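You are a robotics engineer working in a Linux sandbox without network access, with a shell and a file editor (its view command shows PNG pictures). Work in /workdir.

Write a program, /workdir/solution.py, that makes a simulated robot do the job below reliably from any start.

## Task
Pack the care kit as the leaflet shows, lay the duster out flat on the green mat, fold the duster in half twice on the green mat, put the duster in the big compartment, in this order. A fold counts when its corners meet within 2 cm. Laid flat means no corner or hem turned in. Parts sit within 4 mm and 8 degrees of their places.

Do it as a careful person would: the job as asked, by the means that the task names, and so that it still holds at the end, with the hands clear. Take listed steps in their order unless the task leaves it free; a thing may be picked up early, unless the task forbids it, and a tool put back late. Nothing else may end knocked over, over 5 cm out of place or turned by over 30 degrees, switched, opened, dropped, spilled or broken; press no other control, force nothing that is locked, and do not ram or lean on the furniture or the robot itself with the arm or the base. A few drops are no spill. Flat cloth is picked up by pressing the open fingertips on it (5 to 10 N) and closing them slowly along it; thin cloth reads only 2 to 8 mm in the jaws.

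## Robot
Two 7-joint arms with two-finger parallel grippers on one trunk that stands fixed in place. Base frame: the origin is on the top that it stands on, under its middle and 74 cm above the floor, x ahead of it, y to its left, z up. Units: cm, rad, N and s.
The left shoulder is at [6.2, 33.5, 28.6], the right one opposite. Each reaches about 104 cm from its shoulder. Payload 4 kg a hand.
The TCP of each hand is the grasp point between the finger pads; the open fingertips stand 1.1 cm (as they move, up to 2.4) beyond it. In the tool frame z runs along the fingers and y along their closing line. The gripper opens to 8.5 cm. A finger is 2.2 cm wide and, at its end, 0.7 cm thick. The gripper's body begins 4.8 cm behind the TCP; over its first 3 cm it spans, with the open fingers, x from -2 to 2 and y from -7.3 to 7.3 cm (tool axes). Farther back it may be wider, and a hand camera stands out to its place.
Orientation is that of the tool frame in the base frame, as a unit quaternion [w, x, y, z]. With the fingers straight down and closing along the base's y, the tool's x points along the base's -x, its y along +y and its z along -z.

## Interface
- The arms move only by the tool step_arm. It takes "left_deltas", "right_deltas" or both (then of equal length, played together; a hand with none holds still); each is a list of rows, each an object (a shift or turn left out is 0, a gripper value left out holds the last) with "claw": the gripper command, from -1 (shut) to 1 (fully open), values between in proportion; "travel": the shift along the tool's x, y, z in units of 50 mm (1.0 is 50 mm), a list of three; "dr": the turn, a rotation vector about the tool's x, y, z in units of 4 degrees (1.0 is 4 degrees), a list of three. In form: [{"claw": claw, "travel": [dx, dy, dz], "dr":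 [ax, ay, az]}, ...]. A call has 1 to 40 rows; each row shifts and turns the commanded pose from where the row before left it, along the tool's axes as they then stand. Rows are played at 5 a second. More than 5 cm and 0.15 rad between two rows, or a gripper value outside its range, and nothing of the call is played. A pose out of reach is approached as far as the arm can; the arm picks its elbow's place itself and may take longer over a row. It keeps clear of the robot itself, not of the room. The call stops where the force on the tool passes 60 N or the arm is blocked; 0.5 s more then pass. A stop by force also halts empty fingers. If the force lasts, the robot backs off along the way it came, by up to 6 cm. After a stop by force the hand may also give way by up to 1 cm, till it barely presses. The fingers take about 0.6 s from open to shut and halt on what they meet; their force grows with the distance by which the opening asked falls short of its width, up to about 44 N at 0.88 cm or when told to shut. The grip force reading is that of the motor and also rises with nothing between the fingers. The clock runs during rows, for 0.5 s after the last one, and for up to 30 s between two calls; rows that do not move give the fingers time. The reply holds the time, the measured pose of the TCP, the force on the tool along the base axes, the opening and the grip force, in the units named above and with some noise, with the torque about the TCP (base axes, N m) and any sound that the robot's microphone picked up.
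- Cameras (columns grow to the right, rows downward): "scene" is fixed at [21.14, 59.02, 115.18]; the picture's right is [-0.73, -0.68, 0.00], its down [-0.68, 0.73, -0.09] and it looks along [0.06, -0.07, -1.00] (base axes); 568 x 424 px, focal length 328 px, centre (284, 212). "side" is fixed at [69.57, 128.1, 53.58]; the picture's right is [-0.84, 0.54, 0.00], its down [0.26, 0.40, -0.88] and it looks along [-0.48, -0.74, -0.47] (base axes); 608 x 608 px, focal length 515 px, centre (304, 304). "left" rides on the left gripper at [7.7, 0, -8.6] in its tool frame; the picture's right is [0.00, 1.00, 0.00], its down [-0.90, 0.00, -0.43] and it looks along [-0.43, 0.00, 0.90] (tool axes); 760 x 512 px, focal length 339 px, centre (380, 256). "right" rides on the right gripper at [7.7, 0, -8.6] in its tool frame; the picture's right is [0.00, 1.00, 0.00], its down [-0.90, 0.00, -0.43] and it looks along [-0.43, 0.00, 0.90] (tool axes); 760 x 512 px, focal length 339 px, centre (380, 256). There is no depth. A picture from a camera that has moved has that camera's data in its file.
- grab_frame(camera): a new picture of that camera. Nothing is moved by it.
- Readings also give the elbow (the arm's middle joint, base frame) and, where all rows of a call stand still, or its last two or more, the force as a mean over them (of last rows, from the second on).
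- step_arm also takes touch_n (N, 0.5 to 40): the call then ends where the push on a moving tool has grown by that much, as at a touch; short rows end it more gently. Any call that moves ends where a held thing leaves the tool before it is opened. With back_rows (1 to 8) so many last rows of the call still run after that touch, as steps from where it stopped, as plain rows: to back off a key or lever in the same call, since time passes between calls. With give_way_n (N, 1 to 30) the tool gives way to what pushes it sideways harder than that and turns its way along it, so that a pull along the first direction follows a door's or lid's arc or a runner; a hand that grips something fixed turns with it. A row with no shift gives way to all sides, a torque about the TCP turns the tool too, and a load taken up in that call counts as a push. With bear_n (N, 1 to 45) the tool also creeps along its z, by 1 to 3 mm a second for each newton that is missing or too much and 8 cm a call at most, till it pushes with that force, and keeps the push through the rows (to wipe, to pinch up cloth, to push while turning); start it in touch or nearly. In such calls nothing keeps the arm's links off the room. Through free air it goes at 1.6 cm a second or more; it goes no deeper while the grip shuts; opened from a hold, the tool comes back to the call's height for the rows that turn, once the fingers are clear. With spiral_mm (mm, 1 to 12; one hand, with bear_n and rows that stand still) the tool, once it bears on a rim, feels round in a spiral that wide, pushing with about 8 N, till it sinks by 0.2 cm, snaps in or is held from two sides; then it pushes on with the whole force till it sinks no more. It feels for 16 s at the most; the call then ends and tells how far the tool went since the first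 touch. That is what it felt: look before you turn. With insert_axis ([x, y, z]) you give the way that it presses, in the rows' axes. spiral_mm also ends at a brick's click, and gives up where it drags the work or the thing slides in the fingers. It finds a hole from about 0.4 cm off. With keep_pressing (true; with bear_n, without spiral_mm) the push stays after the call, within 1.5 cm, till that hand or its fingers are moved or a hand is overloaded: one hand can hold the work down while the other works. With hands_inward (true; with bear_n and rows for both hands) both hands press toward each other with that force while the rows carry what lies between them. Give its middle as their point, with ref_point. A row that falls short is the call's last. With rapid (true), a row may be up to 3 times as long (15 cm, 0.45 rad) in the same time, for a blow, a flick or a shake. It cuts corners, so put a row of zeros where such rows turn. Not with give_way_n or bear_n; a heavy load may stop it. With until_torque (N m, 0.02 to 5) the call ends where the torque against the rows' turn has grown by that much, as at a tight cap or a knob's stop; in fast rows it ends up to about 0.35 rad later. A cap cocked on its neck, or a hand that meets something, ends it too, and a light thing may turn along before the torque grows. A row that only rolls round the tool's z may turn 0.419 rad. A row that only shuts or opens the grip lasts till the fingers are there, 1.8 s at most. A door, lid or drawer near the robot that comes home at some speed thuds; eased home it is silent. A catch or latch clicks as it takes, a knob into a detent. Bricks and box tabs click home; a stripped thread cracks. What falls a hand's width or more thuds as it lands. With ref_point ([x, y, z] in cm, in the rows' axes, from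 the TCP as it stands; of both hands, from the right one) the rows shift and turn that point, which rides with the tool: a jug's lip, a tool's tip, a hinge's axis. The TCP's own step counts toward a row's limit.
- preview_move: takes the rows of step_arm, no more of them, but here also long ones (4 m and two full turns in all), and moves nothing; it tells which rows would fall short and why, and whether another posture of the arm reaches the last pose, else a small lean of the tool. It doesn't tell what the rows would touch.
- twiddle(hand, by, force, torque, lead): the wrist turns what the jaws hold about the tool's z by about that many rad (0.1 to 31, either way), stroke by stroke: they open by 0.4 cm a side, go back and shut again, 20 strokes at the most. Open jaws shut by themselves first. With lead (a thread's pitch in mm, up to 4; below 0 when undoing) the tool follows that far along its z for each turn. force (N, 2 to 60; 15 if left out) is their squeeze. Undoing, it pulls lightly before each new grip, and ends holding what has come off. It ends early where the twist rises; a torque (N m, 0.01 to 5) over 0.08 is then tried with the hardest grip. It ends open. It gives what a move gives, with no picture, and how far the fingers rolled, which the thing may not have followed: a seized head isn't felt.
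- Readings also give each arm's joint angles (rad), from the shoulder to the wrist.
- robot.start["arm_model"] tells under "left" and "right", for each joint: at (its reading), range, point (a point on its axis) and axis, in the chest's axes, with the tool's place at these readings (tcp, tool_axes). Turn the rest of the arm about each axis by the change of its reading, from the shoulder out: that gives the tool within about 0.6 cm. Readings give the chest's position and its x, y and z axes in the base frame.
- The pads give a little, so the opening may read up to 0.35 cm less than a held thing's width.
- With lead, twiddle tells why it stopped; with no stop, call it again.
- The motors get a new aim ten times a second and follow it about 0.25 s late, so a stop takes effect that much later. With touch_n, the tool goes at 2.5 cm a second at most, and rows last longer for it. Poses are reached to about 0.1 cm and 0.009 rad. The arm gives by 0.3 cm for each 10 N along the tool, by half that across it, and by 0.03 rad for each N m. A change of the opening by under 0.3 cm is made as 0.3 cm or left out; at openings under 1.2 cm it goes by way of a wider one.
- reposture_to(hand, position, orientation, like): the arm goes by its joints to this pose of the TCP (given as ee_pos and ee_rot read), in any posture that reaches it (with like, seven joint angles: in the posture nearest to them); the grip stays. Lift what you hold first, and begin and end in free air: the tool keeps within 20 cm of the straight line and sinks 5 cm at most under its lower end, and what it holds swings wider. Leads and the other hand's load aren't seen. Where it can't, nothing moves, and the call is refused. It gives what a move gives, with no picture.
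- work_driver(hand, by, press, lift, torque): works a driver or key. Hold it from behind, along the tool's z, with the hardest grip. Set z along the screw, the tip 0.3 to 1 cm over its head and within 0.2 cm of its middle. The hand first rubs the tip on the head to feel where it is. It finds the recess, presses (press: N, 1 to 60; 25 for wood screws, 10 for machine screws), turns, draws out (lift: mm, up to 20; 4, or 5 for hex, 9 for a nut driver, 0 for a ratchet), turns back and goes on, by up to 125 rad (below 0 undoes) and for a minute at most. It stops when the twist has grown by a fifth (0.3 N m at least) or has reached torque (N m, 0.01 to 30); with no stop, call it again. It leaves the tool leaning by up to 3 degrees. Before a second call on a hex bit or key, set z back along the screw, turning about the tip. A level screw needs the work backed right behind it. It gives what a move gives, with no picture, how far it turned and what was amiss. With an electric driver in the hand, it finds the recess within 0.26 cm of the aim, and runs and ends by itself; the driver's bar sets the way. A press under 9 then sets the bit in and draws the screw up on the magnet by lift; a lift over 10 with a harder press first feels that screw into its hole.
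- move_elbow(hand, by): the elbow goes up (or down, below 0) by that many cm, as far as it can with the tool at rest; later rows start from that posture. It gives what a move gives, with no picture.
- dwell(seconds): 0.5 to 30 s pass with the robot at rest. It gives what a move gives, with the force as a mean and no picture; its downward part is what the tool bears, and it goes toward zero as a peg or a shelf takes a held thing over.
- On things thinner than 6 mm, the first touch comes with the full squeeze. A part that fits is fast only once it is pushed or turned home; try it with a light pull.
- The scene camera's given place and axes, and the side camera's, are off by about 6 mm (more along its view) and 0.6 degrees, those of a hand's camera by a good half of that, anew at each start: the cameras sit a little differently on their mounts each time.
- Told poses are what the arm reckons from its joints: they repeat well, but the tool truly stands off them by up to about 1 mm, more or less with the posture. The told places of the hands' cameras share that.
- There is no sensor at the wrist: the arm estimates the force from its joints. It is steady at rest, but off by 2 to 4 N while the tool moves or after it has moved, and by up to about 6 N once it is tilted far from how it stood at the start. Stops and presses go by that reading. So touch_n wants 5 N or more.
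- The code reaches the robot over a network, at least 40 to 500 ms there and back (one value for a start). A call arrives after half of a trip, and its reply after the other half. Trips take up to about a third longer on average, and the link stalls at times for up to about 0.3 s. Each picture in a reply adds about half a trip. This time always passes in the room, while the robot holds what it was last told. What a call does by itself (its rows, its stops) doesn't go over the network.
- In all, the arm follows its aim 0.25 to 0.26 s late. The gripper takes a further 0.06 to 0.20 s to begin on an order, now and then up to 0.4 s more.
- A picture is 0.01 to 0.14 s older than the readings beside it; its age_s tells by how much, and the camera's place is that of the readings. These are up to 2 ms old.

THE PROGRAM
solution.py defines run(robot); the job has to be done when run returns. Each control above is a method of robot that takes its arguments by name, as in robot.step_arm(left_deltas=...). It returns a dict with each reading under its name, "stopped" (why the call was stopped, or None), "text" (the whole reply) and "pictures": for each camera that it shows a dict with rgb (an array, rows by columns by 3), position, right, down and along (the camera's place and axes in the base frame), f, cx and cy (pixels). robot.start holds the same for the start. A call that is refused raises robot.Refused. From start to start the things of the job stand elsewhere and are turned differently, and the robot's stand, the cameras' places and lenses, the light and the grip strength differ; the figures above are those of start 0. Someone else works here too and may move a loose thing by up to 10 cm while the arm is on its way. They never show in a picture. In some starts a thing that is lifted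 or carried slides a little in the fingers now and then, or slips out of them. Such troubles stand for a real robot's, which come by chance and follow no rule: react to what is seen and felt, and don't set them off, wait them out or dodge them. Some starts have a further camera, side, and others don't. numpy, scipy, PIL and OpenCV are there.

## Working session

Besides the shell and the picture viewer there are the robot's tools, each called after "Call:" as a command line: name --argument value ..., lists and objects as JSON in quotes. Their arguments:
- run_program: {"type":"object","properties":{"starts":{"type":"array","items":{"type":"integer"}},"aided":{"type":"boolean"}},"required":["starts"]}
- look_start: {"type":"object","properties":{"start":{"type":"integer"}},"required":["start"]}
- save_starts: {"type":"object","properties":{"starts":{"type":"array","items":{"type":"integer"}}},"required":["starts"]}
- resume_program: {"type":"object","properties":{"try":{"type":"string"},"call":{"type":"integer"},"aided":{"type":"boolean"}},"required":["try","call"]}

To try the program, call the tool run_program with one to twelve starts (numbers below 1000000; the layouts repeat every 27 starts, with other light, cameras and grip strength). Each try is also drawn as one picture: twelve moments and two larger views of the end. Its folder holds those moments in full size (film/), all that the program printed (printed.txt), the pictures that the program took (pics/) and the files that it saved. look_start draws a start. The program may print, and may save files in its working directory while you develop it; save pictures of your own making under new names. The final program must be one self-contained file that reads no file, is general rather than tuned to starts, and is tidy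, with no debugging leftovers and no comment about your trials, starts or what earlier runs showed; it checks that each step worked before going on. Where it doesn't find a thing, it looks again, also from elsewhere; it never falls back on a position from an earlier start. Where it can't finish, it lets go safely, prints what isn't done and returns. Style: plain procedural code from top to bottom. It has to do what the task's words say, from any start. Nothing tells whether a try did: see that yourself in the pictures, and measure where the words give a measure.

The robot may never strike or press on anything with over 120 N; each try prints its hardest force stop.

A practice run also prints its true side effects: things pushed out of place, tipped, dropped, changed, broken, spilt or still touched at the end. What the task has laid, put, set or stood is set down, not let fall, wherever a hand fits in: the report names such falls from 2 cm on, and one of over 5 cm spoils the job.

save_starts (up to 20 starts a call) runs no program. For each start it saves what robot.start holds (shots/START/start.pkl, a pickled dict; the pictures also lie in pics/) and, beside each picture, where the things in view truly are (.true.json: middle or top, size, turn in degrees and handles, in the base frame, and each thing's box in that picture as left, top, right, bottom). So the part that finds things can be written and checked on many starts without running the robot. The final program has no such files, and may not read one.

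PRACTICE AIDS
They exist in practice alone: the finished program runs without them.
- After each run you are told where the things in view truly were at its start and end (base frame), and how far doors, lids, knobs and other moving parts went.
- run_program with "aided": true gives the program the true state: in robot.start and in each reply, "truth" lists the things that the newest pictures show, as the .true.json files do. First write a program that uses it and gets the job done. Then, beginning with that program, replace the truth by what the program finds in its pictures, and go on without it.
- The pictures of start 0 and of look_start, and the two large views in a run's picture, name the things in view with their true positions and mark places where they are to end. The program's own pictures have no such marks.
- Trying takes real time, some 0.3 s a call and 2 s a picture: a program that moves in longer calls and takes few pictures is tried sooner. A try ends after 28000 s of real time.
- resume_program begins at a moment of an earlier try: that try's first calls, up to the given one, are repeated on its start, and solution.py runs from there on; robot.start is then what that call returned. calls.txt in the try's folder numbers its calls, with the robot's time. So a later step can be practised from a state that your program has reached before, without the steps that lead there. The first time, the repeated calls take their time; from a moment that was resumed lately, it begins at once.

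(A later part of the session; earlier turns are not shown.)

```bash
cd /workdir && cat src/pack.py
```

```text
# ---------------------------------------------------------------- packing
CLEAR_Z, MAT_Z, MAT_HALF = 10.5, 0.2, 17.9


def fly(goal, hand="left", **options):
    """Takes the hand to the pose over everything on the table."""
    now = S["aim"][hand]
    return glide({hand: [raised(now, max(0, CLEAR_Z + 2.5 - now[2])), goal]}, step=4.9, **options)


def view_from(xy, z, yaw):
    fly(pose(xy, z, yaw))
    return picture()


def find_case():
    """Finds the case and, from its pockets seen from three sides, the error of the left camera's mount."""
    for shift, yaw in (((10, 31), 0), ((28, 38), -np.pi / 2), ((5, 52), -np.pi / 2), ((30, 15), -np.pi)):
        views = [view_from(S["shoulder"]["left"][:2] + shift, 28, yaw)]
        case = search_case(views[0])
        if case is not None:
            middle = case[:2, 3]
            views += [view_from(middle + (-8, 15), 25, -np.pi / 2), view_from(middle + (6, 10), 21, -np.pi)]
            case, error, share = fit_case(views, case, calibrate=True)
            log("CASE", case[:2, 3], bearing(case[:, 0]) * 57.3, error[:3], error[3:] * 57.3, share, S["match"])  # DEV
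            if share > 0.5:
                S["mount"]["left"], S["case"] = error, case
                return [mounted(view, error) for view in views]
    raise Unfinished("the case was not found")


def case_in(views):
    """Corrects the case's place by the views. Tells whether it is still about where it was."""
    case, _, share = fit_case(views, S["case"])
    log("case", share, (case - S["case"])[:2, 3])  # DEV
    if share > 0.2:
        S["case"] = case
    return share > 0.2


def note_parts(views, fallen=None):
    """Notes where the unpacked parts are. The slide comes last, as the dark ends of the others look like its bore."""
    for name in sorted(PARTS, key=lambda name: name == "steel slide"):
        place = None if name in S["packed"] else search_part(name, views, name == fallen)
        if place is not None:
            S["parts"][name] = place
            log("found", name, S["share"], off_truth(name, place))  # DEV


def look_for(name, spots):
    """Looks at these spots, then all around the case, each time from three sides, until the part is seen."""
    S["parts"].pop(name, None)
    for spot in spots + [S["case"][:2, 3] + shift for shift in ((-5, 18), (0, 0), (14, 16), (-18, 12), (2, -22))]:
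        views = [view_from(spot - 7 * heading(yaw), 23, yaw) for yaw in (-0.8, -2.3, -3.7)]
        note_parts(views, name)
        if name in S["parts"]:
            return
    raise Unfinished(f"the {name} was not found")


def obstacles(but):
    """Points on the case's walls and on the other parts."""
    walls = np.vstack([border((0, 0), CASE_SIZE - 0.4, RIM_Z, 160), np.linspace((DIVIDER_X, -10, RIM_Z), (DIVIDER_X, 10, RIM_Z), 30)])
    points = [carried(S["case"], walls)]
    for name, place in S["parts"].items():
        if name != but:
            points += [carried(place, border(middle, size, z)) for _, middle, size, *heights in PARTS[name]["solids"] for z in heights]
    return np.vstack(points)


def ground_at(point):
    """The height of what lies under the point: the tray, the big compartment's floor or the table."""
    x, y, _ = carried(np.linalg.inv(S["case"]), point)
    return 0 if np.any(np.abs([x, y]) > CASE_SIZE / 2) else TRAY_Z if x < DIVIDER_X else FLOOR_Z


def room_for(p, gap, points):
    """The least distance between the points and the gripper that comes down to this pose."""
    x, y, z = np.abs(carried(np.linalg.inv(tool_place(p)), points) - [0, 0, 50]).T
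    height = z - 50 + fingertips(gap)
    across = x - np.interp(height, [3, 4, 9, 10], [1.1, 2, 2, 4.3])
    along = y - np.interp(height, [0, 3, 5.5, 8], [gap / 2 + 0.8, gap / 2 + 1.5, gap / 2 + 3.6, gap / 8 + 6.2])
    return np.max([across, along, -height], axis=0).min()


def tips_at(point, yaw, lean, gap):
    """The pose with the middle of the fingertips at the point, leaned so that both tips are equally high."""
    p = pose(point, point[2], yaw, lean * heading(yaw))
    p[:3] -= fingertips(gap) * axes(p)[:, 2]
    return p


def yaw_on(place, hold):
    """The hand's yaw for the hold on a part at this place."""
    return bearing(place[:2, :2] @ heading(hold[1] + np.pi / 2)) - np.pi / 2


def plan_grasp(name, place, goal, holds, ways):
    """The best of the holds on the part, the pose for taking it and the hand's yaw at the goal."""
    points, best = obstacles(name), (np.inf,)
    for rank, hold in enumerate(holds):
        own, width = yaw_on(place, hold), hold[2]
        tips = carried(place, hold[0])
        tips[2] = max(tips[2] - 0.6 * (not upright(place)), ground_at(tips) + 0.3)
        for lean, yaw in itertools.product((0, 0.08, -0.08, 0.16, -0.16, 0.3, -0.3), own + np.arange(-3, 2) * np.pi if ways else np.arange(-5.5, 1.2, 0.1)):
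            if 8 * abs(lean) > best[0]:
                break
            turns = yaw_on(goal, hold) - own + np.arange(-4, 5) * 2 * np.pi / ways if ways else np.array([-np.pi / 2 - yaw])
            grasp = tips_at(tips, yaw, lean, width)
            ends = [tips_at(carried(goal, hold[0]), yaw + turn, lean, width) for turn in turns]
            hard = strain("left", np.array(ends + [grasp, raised(grasp, 9)]), S["aim"]["right"])
            k = np.argmin(hard[:-2] + 0.1 * np.abs(turns))
            toward_leaflet = max(0, S["case"][0, 3] - tips[0] - 14) / 10 * (1 + np.cos(yaw - 0.6))
            cost = (hard[k] + hard[-2] + 0.3 * hard[-1] + 8 * abs(lean) + 0.1 * abs(turns[k]) + toward_leaflet + 0.5 * rank
                    + 5 * max(0, 1.0 - room_for(grasp, width + 1.2, points)))
            if cost < best[0]:
                best = cost, hold, grasp, ends[k][3]
    log("grasp", name, best, room_for(best[2], best[1][2] + 1.2, points))  # DEV
    return best[1:]


def seize(name, hold):
    """Shuts the fingers on the part. Returns its place in the tool's frame, or None if they hold nothing of its width."""
    grip(["left"], hold[2] - 0.8)
    log("gripped", name, opening("left"), S["reply"]["left_gripper_force"], force("left"))  # DEV
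    inside = np.linalg.inv(tool_place(measured("left"))) @ S["parts"][name]
    inside[1, 3] -= carried(inside, hold[0])[1]
    return inside if abs(opening("left") - hold[2] + 0.05) < 0.4 else None


def take(name, goal, holds, ways):
    """Grips the part after a close look. Returns the hold, its place in the tool's frame and the yaw for the goal, or None."""
    hold, grasp, _ = plan_grasp(name, S["parts"][name], goal, holds, ways)
    fly(raised(grasp, CLEAR_Z + 2.3 - grasp[2]), gap=8.5)
    view = picture()
    place = fit_part(name, S["parts"][name], [view], [0.5, 0.5, 0, 0, 0, 0.1 * bool(ways)])[0]
    log("close look", name, likeness(name, place, [view]), off_truth(name, place))  # DEV
    if likeness(name, place, [view]) < 0.3:
        return None
    S["parts"][name] = place
    hold, grasp, yaw = plan_grasp(name, place, goal, holds, ways)
    if not (move({"left": [raised(grasp, CLEAR_Z + 2.3 - grasp[2])]}, gap=hold[2] + 1.2) and move({"left": [grasp]}, touch_n=9)):
        return None
    inside = seize(name, hold)
    return None if inside is None else (hold, inside, yaw)


def pose_for(place, inside, yaw):
    """The hand's pose, at about this yaw, that has the held part at the place."""
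    tool = place @ np.linalg.inv(inside)
    return pose_of(tool[:3, 3], tool[:3, :3], yaw)


def carry(name, inside, goal):
    """Carries the held part, no higher than needed, to over the goal pose. Tells whether it got there."""
    now, points = S["aim"]["left"], obstacles(name)
    near = distance.cdist(points[:, :2], np.linspace(now[:2], goal[:2], 30)).min(1)
    height = max(RIM_Z, np.max(points[:, 2] - np.interp(near, [5, 9, 10, 11], [0, 4, 4, 10]))) + 1.0
    return glide({"left": [raised(p, max(0, height - lowest(name, tool_place(p) @ inside))) for p in (now, goal)]}, step=3)


def holding(hold):
    return "left the tool" not in (S["reply"]["stopped"] or "") and abs(opening("left") - hold[2]) < 0.5


def set_on_mat(name, inside, goal):
    """Lowers the held part at the goal pose until it touches the mat."""
    goal = raised(goal, MAT_Z - lowest(name, tool_place(goal) @ inside))
    if carry(name, inside, goal):
        move({"left": [raised(goal, 1.2)]}, touch_n=9)
        move({"left": [raised(goal, -0.3)]}, step=0.3, touch_n=6)


def release():
    """Opens the fingers a little, draws them off along themselves and lifts the hand."""
    grip(["left"], min(8.5, opening("left") + 0.9))
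    back = S["aim"]["left"].copy()
    back[:3] -= 4 * axes(back)[:, 2]
    move({"left": [back, raised(back, max(0, CLEAR_Z + 2.5 - back[2]))]})
    grip(["left"], 8.5)


def in_hand(name, inside, view):
    """The held part's place in the tool's frame as the view shows it, also when it has slid; None if it is not seen there."""
    tool, turn = tool_place(measured("left")), 0.03 * bool(PARTS[name]["ways"])
    S["inside"] = inside  # DEV
    held, match = fit_part(name, tool @ inside, [view], [0.1, 0.1, 0, 0, 0, turn])
    slid, better = fit_part(name, tool @ inside, [view], [0.3, 0.3, 0.3, 0.1, 0.1, turn], 18)
    log("hover", name, match, better, off_truth(name, tool @ inside), off_truth(name, held), off_truth(name, slid))  # DEV
    return None if max(match, better) < 0.25 else np.linalg.inv(tool) @ (slid if better > match + 0.2 else held)


def way_in(name, hold, inside, yaw):
    """The hand's poses from over the pocket down into it. The winder goes in with its knob first."""
    part, pocket = PARTS[name], pocket_place(name)
    own = bearing((axes(pose((0, 0), 0, yaw)) @ inside[:3, :3])[:, 0])
    seat = flat_place(pocket[:2, 3], FLOOR_Z, own + (wrap(bearing(pocket[:, 0]) - own, 2 * np.pi / part["ways"]) if part["ways"] else 0))
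    way = [pose_for(seat @ place_of([shift, 0, z, 0, tilt, 0]), inside, yaw) for shift, z, tilt in part.get("entry", [(0, 1.7, 0)]) + [(0, -0.05, 0)]]
    return [raised(p, max(0, hold[3] - carried(tool_place(p), [(x, 0, fingertips(hold[2])) for x in (-1.1, 1.1)])[:, 2].min())) for p in way]


def insert(name, hold, inside, yaw):
    """Takes the held part to its pocket and lowers it in. Tells whether it sank; if it will not, it is set on the mat."""
    for _ in range(3):
        hover = raised(way_in(name, hold, inside, yaw)[-1], 2.3)
        if np.linalg.norm((hover - S["aim"]["left"])[:2]) > 1:
            carry(name, inside, hover)
        if holding(hold):
            move({"left": [hover]}, touch_n=9)
        if not holding(hold):
            return False
        view = picture()
        seen = in_hand(name, inside, view)
        if seen is None:
            break
        inside = seen
        if not case_in([view]):
            find_case()
            continue
        way = way_in(name, hold, inside, yaw)
        move({"left": way[:1]})
        move({"left": way[1:]}, step=0.3, touch_n=6)
        log("down", name, measured("left")[:3] - way[-1][:3], force("left"))  # DEV
        if way[-1][2] + 0.4 < measured("left")[2] < way[0][2] and holding(hold):
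            S["reply"] = S["robot"].step_arm(left_deltas=[{}] * 3, bear_n=8, spiral_mm=4, insert_axis=(-axes(S["aim"]["left"])[2]).tolist())
            S["aim"]["left"] = measured("left")
            log("spiral", name, measured("left")[:3] - way[-1][:3], force("left"))  # DEV
        if measured("left")[2] < way[-1][2] + 0.4 or not holding(hold):
            return holding(hold)
    set_on_mat(name, inside, pose(work_spot(), 0, yaw, hover[4:]))
    return False


def work_spot():
    return S["mat"] + (8, 5)


def stand_up(name):
    """One step with a part that has fallen over: it is laid on the free mat or, once there, turned a quarter toward upright."""
    part, place = PARTS[name], S["parts"][name]
    point, angle, width, least = min(part["holds"][::-1], key=lambda hold: round(abs(place[2, :2] @ heading(hold[1] + np.pi / 2))))
    angle += np.pi * (place[:2, 2] @ heading(yaw_on(place, (point, angle))) < 0)
    hold = (point[0], point[1], 0.4 * part["height"]), angle, width, least
    tips, yaw, quarters = carried(place, hold[0]), wrap(yaw_on(place, hold)), 1 + (place[2, 2] < -0.7)

    def on_mat(quarters):
        tipped = flat_place(work_spot(), 2, -np.pi / 2) @ place_of([0, 0, 0, 0, quarters * np.pi / 2, 0])
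        return tipped @ flat_place((0, 0), 0, -angle) @ flat_place(np.negative(point), -hold[0][2], 0)

    if np.linalg.norm(tips[:2] - work_spot()) > 6 or abs(yaw + np.pi / 2) > 0.6:
        held = take(name, on_mat(quarters), [hold], 1)
        if held:
            set_on_mat(name, held[1], pose_for(on_mat(quarters), *held[1:]))
        return
    grasp = tips_at(np.r_[tips[:2], max(tips[2], MAT_Z + 1.1)], yaw, -1.05, width)
    fly(raised(grasp, CLEAR_Z), gap=width + 1.6)
    raise_elbows()
    inside = seize(name, hold) if move({"left": [grasp]}, touch_n=9) else None
    if inside is not None:
        set_on_mat(name, inside, pose_for(on_mat(quarters - 1), inside, yaw))


def sits(name):
    """Looks at the part's pocket from two sides and tells whether the part sits in it."""
    part, spot, yaw = PARTS[name], pocket_place(name)[:2, 3], S["aim"]["left"][3]
    views = [view_from(spot + shift, CLEAR_Z + 2.5, yaw) for shift in ((0, 0), (12, 0) - 4 * heading(yaw))]
    case_in(views)
    pocket = pocket_place(name)
    place = fit_part(name, pocket, views, [0.1, 0.1, 0.2, 0.05, 0.05, 0.03 * bool(part["ways"])])[0]
    off = np.linalg.norm(middle_of(name, place) - middle_of(name, pocket))
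    log("sits", name, likeness(name, place, views), off, np.degrees(np.arccos(min(1, place[2, 2]))), off_truth(name, pocket))  # DEV
    return likeness(name, place, views) > 0.4 and off < 0.35 and place[2, 2] > np.cos(np.radians(7))


def pack(name):
    part, spots = PARTS[name], []
    for attempt in range(9):
        if attempt or name not in S["parts"]:
            look_for(name, spots)
        place = S["parts"][name]
        if np.linalg.norm((place - pocket_place(name))[:3, 3]) < 0.6 and sits(name):
            return
        raise_elbows()
        held = take(name, pocket_place(name), part["holds"], part["ways"]) if upright(place) else stand_up(name)
        sank = held and insert(name, *held)
        spots = [S["aim"]["left"][:2]]
        release()
        if sank and sits(name):
            return
    raise Unfinished(f"the {name} is not in its pocket")


def pack_kit():
    """Packs what is not in its pocket, in the leaflet's order, until a look over the tray shows every part in place."""
    for _ in range(3):
        for name in PARTS:
            if name not in S["packed"]:
                pack(name)
                S["parts"][name] = pocket_place(name)
                S["packed"].append(name)
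        tray = carried(S["case"], (-9.5, 0, 0))[:2]
        views = [view_from(tray + shift, 24, yaw) for shift, yaw in (((0, 9), -np.pi / 2), ((12, 0), -np.pi))]
        case_in(views)
        log("tray", [(likeness(name, pocket_place(name), views), [likeness(name, pocket_place(name), [v]) for v in views]) for name in PARTS])  # DEV
        S["packed"] = [name for name in PARTS if max(likeness(name, pocket_place(name), [view]) for view in views) > 0.15]
        if len(S["packed"]) == len(PARTS):
            return
    raise Unfinished("not every part stays in its pocket")
```

```bash
cd /workdir && ls dev && cat dev/build.sh dev/full.py dev/e16.py dev/bench.py dev/e27.py dev/ed.py dev/sum.py dev/vm.py dev/vs.py
```

```text
b2.py
bench.py
build.sh
cloth_old.py
cloth_v2.py
cloth_v3.py
cloth_v4.py
cloth_v5.py
col.py
common.py
e1.py
e10.py
e11.py
e12.py
e13.py
e14.py
e15.py
e16.py
e17.py
e18.py
e19.py
e2.py
e20.py
e21.py
e22.py
e23.py
e24.py
e25.py
e26.py
e27.py
e3.py
e4.py
e5.py
e6.py
e7.py
e8.py
e9.py
ed.py
final.py
fit_parts.py
fit_tray.py
flaps.py
flats.py
full.py
last.sh
mock.py
mont.py
motion_old.py
off.py
packsum.py
pin.py
sum.py
t1.py
t10.py
t11.py
t12.py
t13.py
t14.py
t15.py
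t16.py
t17.py
t18.py
t19.py
t2.py
t20.py
t3.py
t4.py
t5.py
t6.py
t7.py
t8.py
t9.py
top.py
util.py
v14.py
v17.py
vm.py
vs.py
#!/bin/bash
# usage: build.sh experiment.py
cd /workdir; (for f in head motion see kit pack cloth main; do cat src/$f.py; echo; done; cat dev/common.py "$@") > solution.py; python3 -c "import solution"
LIMIT=1000
RNG=np.random.default_rng()
def run(robot):
    begin(Counted(robot)); S["limit"]=330
    S["v"]=dict(gap=RNG.choice([3.6,4.3]),d2=3.3,back=2.0); log("VARIANT",S["v"])
    try:
        park("right"); find_case(); find_mat(); duster_job(); log("DONE")
    except Unfinished as e: print(e); log("FAIL",e)
def first_fold(c): raise Unfinished("flat")
import os
def ticket():
    for k in range(999):
        try: os.mkdir(f"/tmp/bench/{k}"); return k
        except FileExistsError: pass
def bench(robot,run):
    import pickle,glob
    begin(Counted(robot))
    d=pickle.load(open(sorted(glob.glob(f"/workdir/runs/{run}/k*.pkl"))[-1],"rb")); S.update(mount=d["mount"],white=d["white"],mat=d["mat"],edge=d["edge"],case=d["case"])
    v=S["v"]=VARS[ticket()%len(VARS)]; log("VARIANT",v); dus("start"); return v
def true_box():
    c=true_corners()[:,:2]; k=np.argsort(bearing((c-c.mean(0)).T)); return c[k],k
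def err(tag,pairs):
    c=true_corners(); log("ERR",tag,[np.r_[(c[a]-c[b])[:2],c[a][2],c[b][2]] for a,b in pairs],"open",truth("duster")["lies_open"],"top",truth("duster")["top_z"])
VARS=[dict(a=1)]
def run(robot):
    v=bench(robot,"063_start72"); S["parts"]={n:pocket_place(n) for n in PARTS}
    ring=look_at_duster(0.4,False); c=box_of(ring); show("before",ring)
    a,b=c[3],c[2]
    for t,hold in ((0.12,0),(0.3,0),(0.5,4),(0.72,0)):
        q=a+t*(b-a)
        def P(dy,z): return upright_at(q+(0,dy),z,-np.pi)
        come_down({"left":P(-5,1.0)},0)
        move({"left":[P(-1.5,1.0),P(0.3,0.8),P(0.3,0.5)]},step=0.6)
        move({"left":[P(0.3,0.5)]*(4+5*hold)},bear_n=8); dus("pressed")
        move({"left":[P(0.3,3),P(0.3,8)]},step=1.5); dus("after")
    ring=look_at_duster(0.4,False); seen(ring,0,False); has_shape(ring,(SIDE,SIDE),1,1,1); show("after",ring)
import re
class Ed:
    def __init__(s,p): s.p='/workdir/'+p; s.s=open(s.p).read()
    def rep(s,a,b):
        assert s.s.count(a)==1,(s.s.count(a),a); s.s=s.s.replace(a,b)
    def fn(s,name,new):
        m=re.search(r'^def '+name+r'\(.*?(?=^def |^# -----|\Z)',s.s,re.S|re.M); assert m,name
        s.s=s.s[:m.start()]+(new.strip('\n')+'\n\n\n' if new.strip() else '')+s.s[m.end():]
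    def save(s): open(s.p,'w').write(re.sub(r'\n{4,}','\n\n\n',s.s).rstrip('\n')+'\n')
"""sum.py RUN: one line per round"""
import sys,glob,re
num=lambda s:[float(x) for x in re.findall(r'-?\d+\.\d+',s)]
for d in sorted(glob.glob(f'/workdir/runs/{sys.argv[1]}_*')):
    if len(sys.argv)>2 and d.split('start')[1] not in sys.argv[2:]: continue
    print('==',d.split('/')[-1],end=' '); line=''
    for l in open(d+'/log.txt'):
        b=l.split('] ',1)[1].strip()
        if b.startswith('VARIANT'): print(b[8:])
        elif b.startswith('SEEN'):
            n=num(b); print(line+' -> %.2f'%n[0]+(' z'+','.join('%.1f'%x for x in n[8:12]) if n[0]>.93 or b[5]!='0' else '')+(' d'+','.join('%.1f'%x for x in n[2:8]) if b[5]!='0' else ''),end=''); line='\n'; op=n[0]; fo=b[5]
        elif b.startswith('shape?'):
            n=num(b)
            if (op>.93 and n[0]>20) or (fo!='0' and n[0]<20): print(' | a%.2f %.2f s'%(n[2],n[3])+','.join('%.1f'%x for x in n[4:8])+' b'+','.join('%.1f'%x for x in n[8:12]),end='')
        elif b.startswith('ROUND'): line+=b[6:]
        elif b.startswith('HOLD'):
            n=num(b); line+=' ['+' '.join('%.2f@%.1f'%(n[k],n[k+1]) for k in (0,3) if n[k]<2.5)+']'
        elif b.startswith('SHORT') and 'changed by as much' not in b: line+=' SHORT'
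        elif b.startswith('stretched'): n=num(b); line+=' span%.1f>%.1f'%(n[0],n[1])
        elif b.startswith('rim'): line+=' '+b
        elif b.startswith('DUSTER trailed'): line+=' trail'
        elif b.startswith(('DONE','FAIL')): line+=b
    print(line)
"""vm.py RUN start[:lo-hi]...: montage of round pictures"""
import sys,glob,cv2,numpy as np
T=[]
for a in sys.argv[2:]:
    s,_,r=a.partition(':'); F=sorted(glob.glob(f'/workdir/runs/{sys.argv[1]}_start{s}/v??.png'))
    if r: lo,hi=map(int,r.split('-')); F=F[lo-1:hi]
    for f in F:
        im=cv2.imread(f); cv2.putText(im,s,(310,15),0,0.5,(0,0,255),2); T.append(im)
n=6; T+=[np.zeros_like(T[0])]*(-len(T)%n)
cv2.imwrite('/tmp/a.png',np.vstack([np.hstack(T[i:i+n]) for i in range(0,len(T),n)]))
"""vs.py RUN_start:n ...: large top views of rounds"""
import sys; sys.path.insert(0,'/workdir/dev')
import off,glob,pickle,numpy as np,cv2
G=off.source('head','motion','see','kit','pack','cloth'); S=G['S']
def states(d):
    out=[]
    with open(d+'/states.pkl','rb') as f:
        while True:
            try: out.append(pickle.load(f))
            except EOFError: return out
T=[]
for a in sys.argv[1:]:
    r,ns=a.split(':'); d='/workdir/runs/'+r.replace('_','_start'); st={s['n']:s for s in states(d)}
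    for n in ns.split(','):
        s=st[int(n)]; v,k=off.kept(G,d+'/k%03d.pkl'%s['k']); c=np.array(s['truth']['own_corners']) if s['truth'] else np.zeros((0,3)); m=(s['ring'].min(0)+s['ring'].max(0))/2
        im=G['from_above'](v,v['img'],m-20,(40,40),0.3,0.08); im=np.clip((np.nan_to_num(im)-.1)*230,0,255).astype(np.uint8)[:500,:500,::-1].copy()
        f=lambda p:tuple(int(x) for x in ((np.array(p[:2])-m+20)/0.08)[::-1])
        for i,p in enumerate(c): cv2.circle(im,f(p),3,(255,0,0),-1); cv2.putText(im,'%.1f'%p[2],f(p),0,0.45,(255,255,255))
        for h,t in (s['chosen'] or {}).items(): cv2.circle(im,f(t['at']+6.4*t['way']),5,(0,0,255),1)
        cv2.putText(im,r+' '+n+' '+s['name'],(5,15),0,0.5,(0,0,255),2); T.append(im)
n=min(4,len(T)); T+=[np.zeros_like(T[0])]*(-len(T)%n)
cv2.imwrite('/tmp/a.png',np.vstack([np.hstack(T[i:i+n]) for i in range(0,len(T),n)]))
```

```bash
cd /workdir && cat dev/common.py dev/final.py dev/off.py dev/mock.py dev/t19.py; cat dev/e8.py
```

```text
import time
T0=time.time(); TR={}
def fmt(a):
    if isinstance(a,dict): return "{"+", ".join(f"{k}: {fmt(v)}" for k,v in a.items())+"}"
    if isinstance(a,(list,tuple,np.ndarray)): return "["+" ".join(fmt(v) for v in a)+"]"
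    if isinstance(a,(float,np.floating)): return f"{a:.2f}"
    return str(a)
def log(*a):
    with open("log.txt","a") as f: f.write(f"[{S.get('calls',0)} t{S['reply'].get('clock',0):.0f} r{time.time()-T0:.0f}] "+" ".join(fmt(x) for x in a)+"\n")
def truth(name):
    return TR.get(name)
def dus(tag=""):
    d=truth("duster")
    if d: log("DUSTER",tag, d["own_corners"], d["lies_open"], "top", d["top_z"])
    return d
class Counted:
    def __init__(s,r): s.r=r; s.start=r.start; s.Refused=r.Refused; TR.update({t['name']:t for t in r.start.get('truth',[])})
    def __getattr__(s,n):
        f=getattr(s.r,n)
        def g(*a,**k):
            S["calls"]=S.get("calls",0)+1
            r=f(*a,**k)
            for t in r.get("truth",[]): TR[t["name"]]=t
            return r
        return g
def snap(cam):
    return S["robot"].grab_frame(camera=cam)["pictures"][cam]
def show(name,ring,tips=(),chosen=None):
    import pickle
    S["nshow"]=S.get("nshow",0)+1; log("ROUND",S["nshow"],name)
    corner=np.array([0,S["mat"][1]-46]); c=0.2
    a,b=[from_above(v,v["img"],corner,(48,68),0.4,c) for v in S["last views"]]
    im=np.clip(np.nan_to_num(np.where(np.isnan(a),b,a),nan=.3)*190,0,255).astype(np.uint8)[:,:,::-1].copy()
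    f=lambda p:tuple(int(round(x)) for x in ((np.array(p[:2])-corner)/c)[::-1])
    d=truth("duster")
    if ring is not None: cv2.polylines(im,[np.int32([f(p) for p in ring])],True,(255,255,255),1)
    if d:
        for i,p in enumerate(d["own_corners"]): cv2.putText(im,str(i),(f(p)[0]-4,f(p)[1]+4),0,0.4,(255,0,0),2)
    for t in tips: cv2.line(im,f(t["at"]),f(t["at"]-2*t["way"]),(0,0,0),1)
    for h,t in (chosen or {}).items(): cv2.circle(im,f(t["at"]),8,(0,0,255) if h=="right" else (255,255,0),2)
    if name in HANDS and "spot" in S: q=S["spot"]; w=heading(q[3]+np.pi/2)*1.8; cv2.line(im,f(tips_of(q)[:2]-w),f(tips_of(q)[:2]+w),(0,255,0),2)
    cv2.putText(im,f"{S['nshow']} {name} {d and d['lies_open']}",(3,235),0,0.45,(255,255,255),1)
    cv2.imwrite(f"v{S['nshow']:02d}.png",im)
    with open("states.pkl","ab") as fh: pickle.dump(dict(n=S["nshow"],name=name,ring=ring,truth=d,chosen=chosen,k=S.get("nkeep"),left_at=S.get("creased"),call=S.get("calls")),fh)
def layout(robot):
    xs=[(1.6,77.1),(-5.5,83.9),(-3.2,95.6),(2.7,84.4),(12.6,87.4),(5.5,88.9),(30.4,88.5),(3.8,83.5),(13.5,88.6),(-13.5,83.5),(39.5,96.8),(9.3,88.3),(-8.9,90.9),(27.9,90.8),(12.9,91.8),(14.9,93.3),(21.3,96.2),(-9.0,88.7),(22.6,87.5),(16.6,86.4),(26.5,93.3),(6.6,95.7),(2.7,75.5),(14.5,95.4),(10.0,87.7),(40.3,96.0),(21.8,96.0)]
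    return int(np.argmin(np.linalg.norm(np.array(xs)-truth("cleaner bottle")["centre"][:2],axis=1)))
def remarks():
    return " | ".join(t for t in S["reply"]["text"].split("\n") if t.split(":")[0] not in S["robot"].start and "joints allow" not in t)[:400]
def off_truth(name,place):
    t=truth(name)
    if t is None or place is None: return None
    return middle_of(name,place)-t["centre"], round(wrap(np.degrees(bearing(place[:,0]))-t["yaw"],90),1) if PARTS[name]["ways"] else "", "tilt %d/%s"%(np.degrees(np.arccos(min(1,place[2,2]))),t.get("tilt"))
def keep(shot,hand):
    import pickle,inspect
    S["nkeep"]=S.get("nkeep",0)+1
    d={k:v for k,v in shot.items() if k!="rgb"}
    d.update(png=cv2.imencode(".png",shot["rgb"])[1],hand=hand,tool=tool_place(measured(hand)),gap=opening(hand),truth=dict(TR),mount=dict(S["mount"]),white=dict(S["white"]),case=S.get("case"),parts=dict(S.get("parts",{})),by=[f.function for f in inspect.stack()[2:5]],inside=S.get("inside"),mat=S.get("mat"),edge=S.get("edge"))
    pickle.dump(d,open(f"k{S['nkeep']:03d}.pkl","wb"))
def trace(x):
    import pickle
    with open("trace.pkl","ab") as f: pickle.dump((S.get("calls"),x),f)
def true_corners(): return np.array(truth("duster")["own_corners"])
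def rel(tag):
    if truth("duster"): c=true_corners(); log("HOLD",tag,{h:(opening(h),np.sort(np.linalg.norm(c-tips_of(measured(h)),axis=1))[:2]) for h in HANDS})
def seen(ring,folds,taken):
    d=truth("duster")
    if d:
        c=true_corners(); log("SEEN",folds,int(taken),"open",d["lies_open"],"top",d["top_z"],"dist",distance.pdist(c[:,:2]),"z",c[:,2],"mid",c.mean(0)[:2]-S["mat"],c)
    if S["reply"]["clock"]>S.get("limit",1e9): show("end",ring); raise Unfinished("dev limit")
"""builds the clean solution.py"""
import re,subprocess
s="\n\n\n".join(open(f'/workdir/src/{f}.py').read().strip('\n') for f in "head motion see kit pack cloth main".split())+"\n"
s="\n".join(l for l in s.split("\n") if not l.rstrip().endswith("# DEV"))
s=re.sub(r'\n{4,}','\n\n\n',s)
open('/workdir/solution.py','w').write(s)
print(len(s.split("\n")),"lines; longest",max(map(len,s.split("\n"))))
subprocess.run("cd /workdir; python3 -c 'import solution'; python3 -m pyflakes solution.py 2>&1 | head",shell=True)
"""offline helpers: exec the src files into one namespace"""
import sys,glob,json,pickle
sys.path.insert(0,'/workdir/dev')
import util
def source(*names):
    g={}
    exec(compile("".join(open(f'/workdir/src/{n}.py').read() for n in names),'src','exec'),g)
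    g['log']=lambda *a:None
    return g

import re,numpy as np,cv2
def old_view(G,path,gap=8.5):
    s=util.load(path); R=np.column_stack([s['right'],s['down'],s['along']])
    Rt=R@np.array([[0,-.9026,-.4305],[1,0,0],[0,-.4305,.9026]]).T
    T=np.eye(4); T[:3,:3]=Rt; T[:3,3]=s['position']-Rt@[7.7,0,-8.6]
    return G['prepared'](s,'left',T,gap)
def run_mount(d):
    v=[float(x) for x in re.findall(r'-?\d+\.\d+',[l for l in open(d+'/log.txt') if 'CASE' in l][0].split('CASE')[1])]
    return np.r_[v[3:6],np.radians(v[6:9])]
def kept(G,path):
    d=pickle.load(open(path,'rb')); d['rgb']=cv2.imdecode(d['png'],1)
    G['S'].update(mount=d['mount'],white=d['white'],case=d['case'],parts=d['parts'],mat=d['mat'],edge=d['edge'])
    return G['prepared'](d,d['hand'],d['tool'],d['gap']),d
def rgb8(v,scale=1):
    im=np.clip(np.nan_to_num(v['img'],nan=.6)*190,0,255).astype(np.uint8)
    return cv2.resize(im,None,fx=scale,fy=scale,interpolation=cv2.INTER_CUBIC)
"""a kinematic stand-in for the robot: pictures are drawn from a polygon, to catch coding errors"""
import sys,pickle,numpy as np,cv2,os
sys.path.insert(0,'/workdir')
from scipy.spatial.transform import Rotation
import solution as G
class Mock:
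    class Refused(Exception): pass
    def __init__(s):
        s.start=pickle.load(open('/workdir/shots/0/start.pkl','rb')); s.r={k:v for k,v in s.start.items()}; s.r['text']=''; s.r['stopped']=None
        s.yaw={h:None for h in G.HANDS}; s.n=0; s.hold=0.25
        s.start['truth']=[dict(name='duster',own_corners=[[0,0,0]]*4,lies_open=0,top_z=0)]
    def step_arm(s,left_deltas=None,right_deltas=None,**o):
        for h,rows in (('left',left_deltas),('right',right_deltas)):
            if not rows: continue
            assert len(rows)<=40
            p=np.array(s.r[h+'_ee_pos'],float); R=Rotation.from_quat(np.roll(s.r[h+'_ee_rot'],-1)).as_matrix()
            if s.yaw[h] is None: s.yaw[h]=G.S['aim'][h][3]
            for k,row in enumerate(rows):
                if o.get('touch_n')==6 and k>2: s.r['stopped']='touch'; break
                t=np.array(row.get('travel',[0,0,0]))*5; d=np.array(row.get('dr',[0,0,0]))*np.radians(4)
                assert np.linalg.norm(t)<=5.001 and np.linalg.norm(d)<=.1501,(t,d)
                p=p+R@t; R=R@G.rot(d); q=G.pose_of(p,R,s.yaw[h]); s.yaw[h]=q[3]
                if 'claw' in row: s.r[h+'_opening']=max(s.hold,(row['claw']+1)*4.25)
                st=G.strain(h,q[None],G.S['aim'][G.other(h)])[0]
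                if st>1.5 and not (left_deltas and right_deltas): print('strain',h,q.round(2),round(st,1))
            else: s.r['stopped']=None
            s.r[h+'_ee_pos']=p.tolist(); s.r[h+'_ee_rot']=np.roll(Rotation.from_matrix(R).as_quat(),1).tolist()
            az=G.bearing(p-G.WRIST*R[:,2]-G.S['shoulder'][h]); j=list(s.r[h+'_joint angles']); j[6]=(s.yaw[h]-az+np.pi)*(-1 if h=='left' else 1); s.r[h+'_joint angles']=j
            s.r[h+'_elbow']=G.skeleton(h,G.pose_of(p,R,s.yaw[h])[None])[0,-1].tolist()
        s.r['clock']+=0.6+0.2*len(left_deltas or right_deltas)
        return dict(s.r)
def poly_ring(P):
    P=np.array(P,float); P=np.vstack([P,P[:1]]); run=np.r_[0,np.cumsum(np.linalg.norm(np.diff(P,axis=0),axis=1))]
    return np.column_stack([np.interp(np.arange(0,run[-1],G.STEP),run,c) for c in P.T])
import sys; sys.path.insert(0,'/workdir/dev')
from mock import *
os.makedirs('/tmp/m',exist_ok=True); os.chdir('/tmp/m'); os.system('rm -f *')
G.begin(G.Counted(Mock())); S=G.S; S['v']=dict(g1=4.5,back=2)
mv=G.move
def move(paths,*a,**k):
    if len(paths)==2:
        P={h:np.array(p) for h,p in paths.items()}
        st=[max(G.strain(h,P[h][i][None],P[G.other(h)][i])[0] for h in P) for i in range(len(P['left']))]
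        ln={h:np.linalg.norm(P[h][:,4:],axis=1).max().round(2) for h in P}
        print('  n',len(st),'strain',np.max(st).round(1),'maxlean',ln,'end',{h:P[h][-1].round(2).tolist() for h in P})
    return mv(paths,*a,**k)
G.move=move
def R(x0,x1,y0,y1): return poly_ring([[x0,y0],[x1,y0],[x1,y1],[x0,y1]])
for mat in ((22.7,43),(17.7,43),(17.7,48),(22.7,38)):
    print("MAT",mat); S.update(mat=np.array(mat),edge=mat[0]+22.6,case=G.flat_place(np.add(mat,(1,29.5)),0,0)); mx,my=mat; y=min(my-2.5,44.5)
    G.park('right'); G.first_fold(G.box_of(R(11.4,41.2,y-15,y+15))); G.park('right'); G.fly(G.pose((36,13),35,-np.pi)); print(' fold2')
    G.second_fold(R(S['edge']+2.7-29.8,S['edge']+2,my-16.4,my-1.5))
def sabotage(name, tilt, xy, z):
    """drops the part on purpose"""
    part=PARTS[name]
    hold,inside,yaw=take(name,pocket_place(name),part["holds"][-1:],part["ways"])
    g=pose(S["case"][:2,3]+xy,z,-np.pi/2,tilt*heading(-np.pi/2))
    carry(name,inside,g); grip(["left"],8.5); S["robot"].dwell(seconds=1)
    spots=[S["aim"]["left"][:2]]; release()
    log("DROPPED",name,truth(name))
    look_for(name,spots)
def run(robot):
    begin(Counted(robot))
    S["mat"]=np.array(truth("green mat")["top"][:2]); L=layout(robot)
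    raise_elbows()
    try:
        tests={0:[("steel slide",.6,(8,14),8),("string wax stick",.6,(6,0),8)],4:[("lemon oil bottle",.6,(-9,2),9),("fret eraser",.9,(6,0),7)],
               7:[("cleaner bottle",.6,(6,12),9),("steel slide",.6,(6,0),8)]}.get(L)
        if tests:
            S.update(parts={}, packed=[]); note_parts(find_case())
            for t in tests:
                try:
                    sabotage(*t); pack(t[0]); S["parts"][t[0]]=pocket_place(t[0]); S["packed"].append(t[0])
                except Unfinished as e: print(e)
        else: pack_kit()
    except Unfinished as e:
        print("Not done:", e)
    log("END")
```

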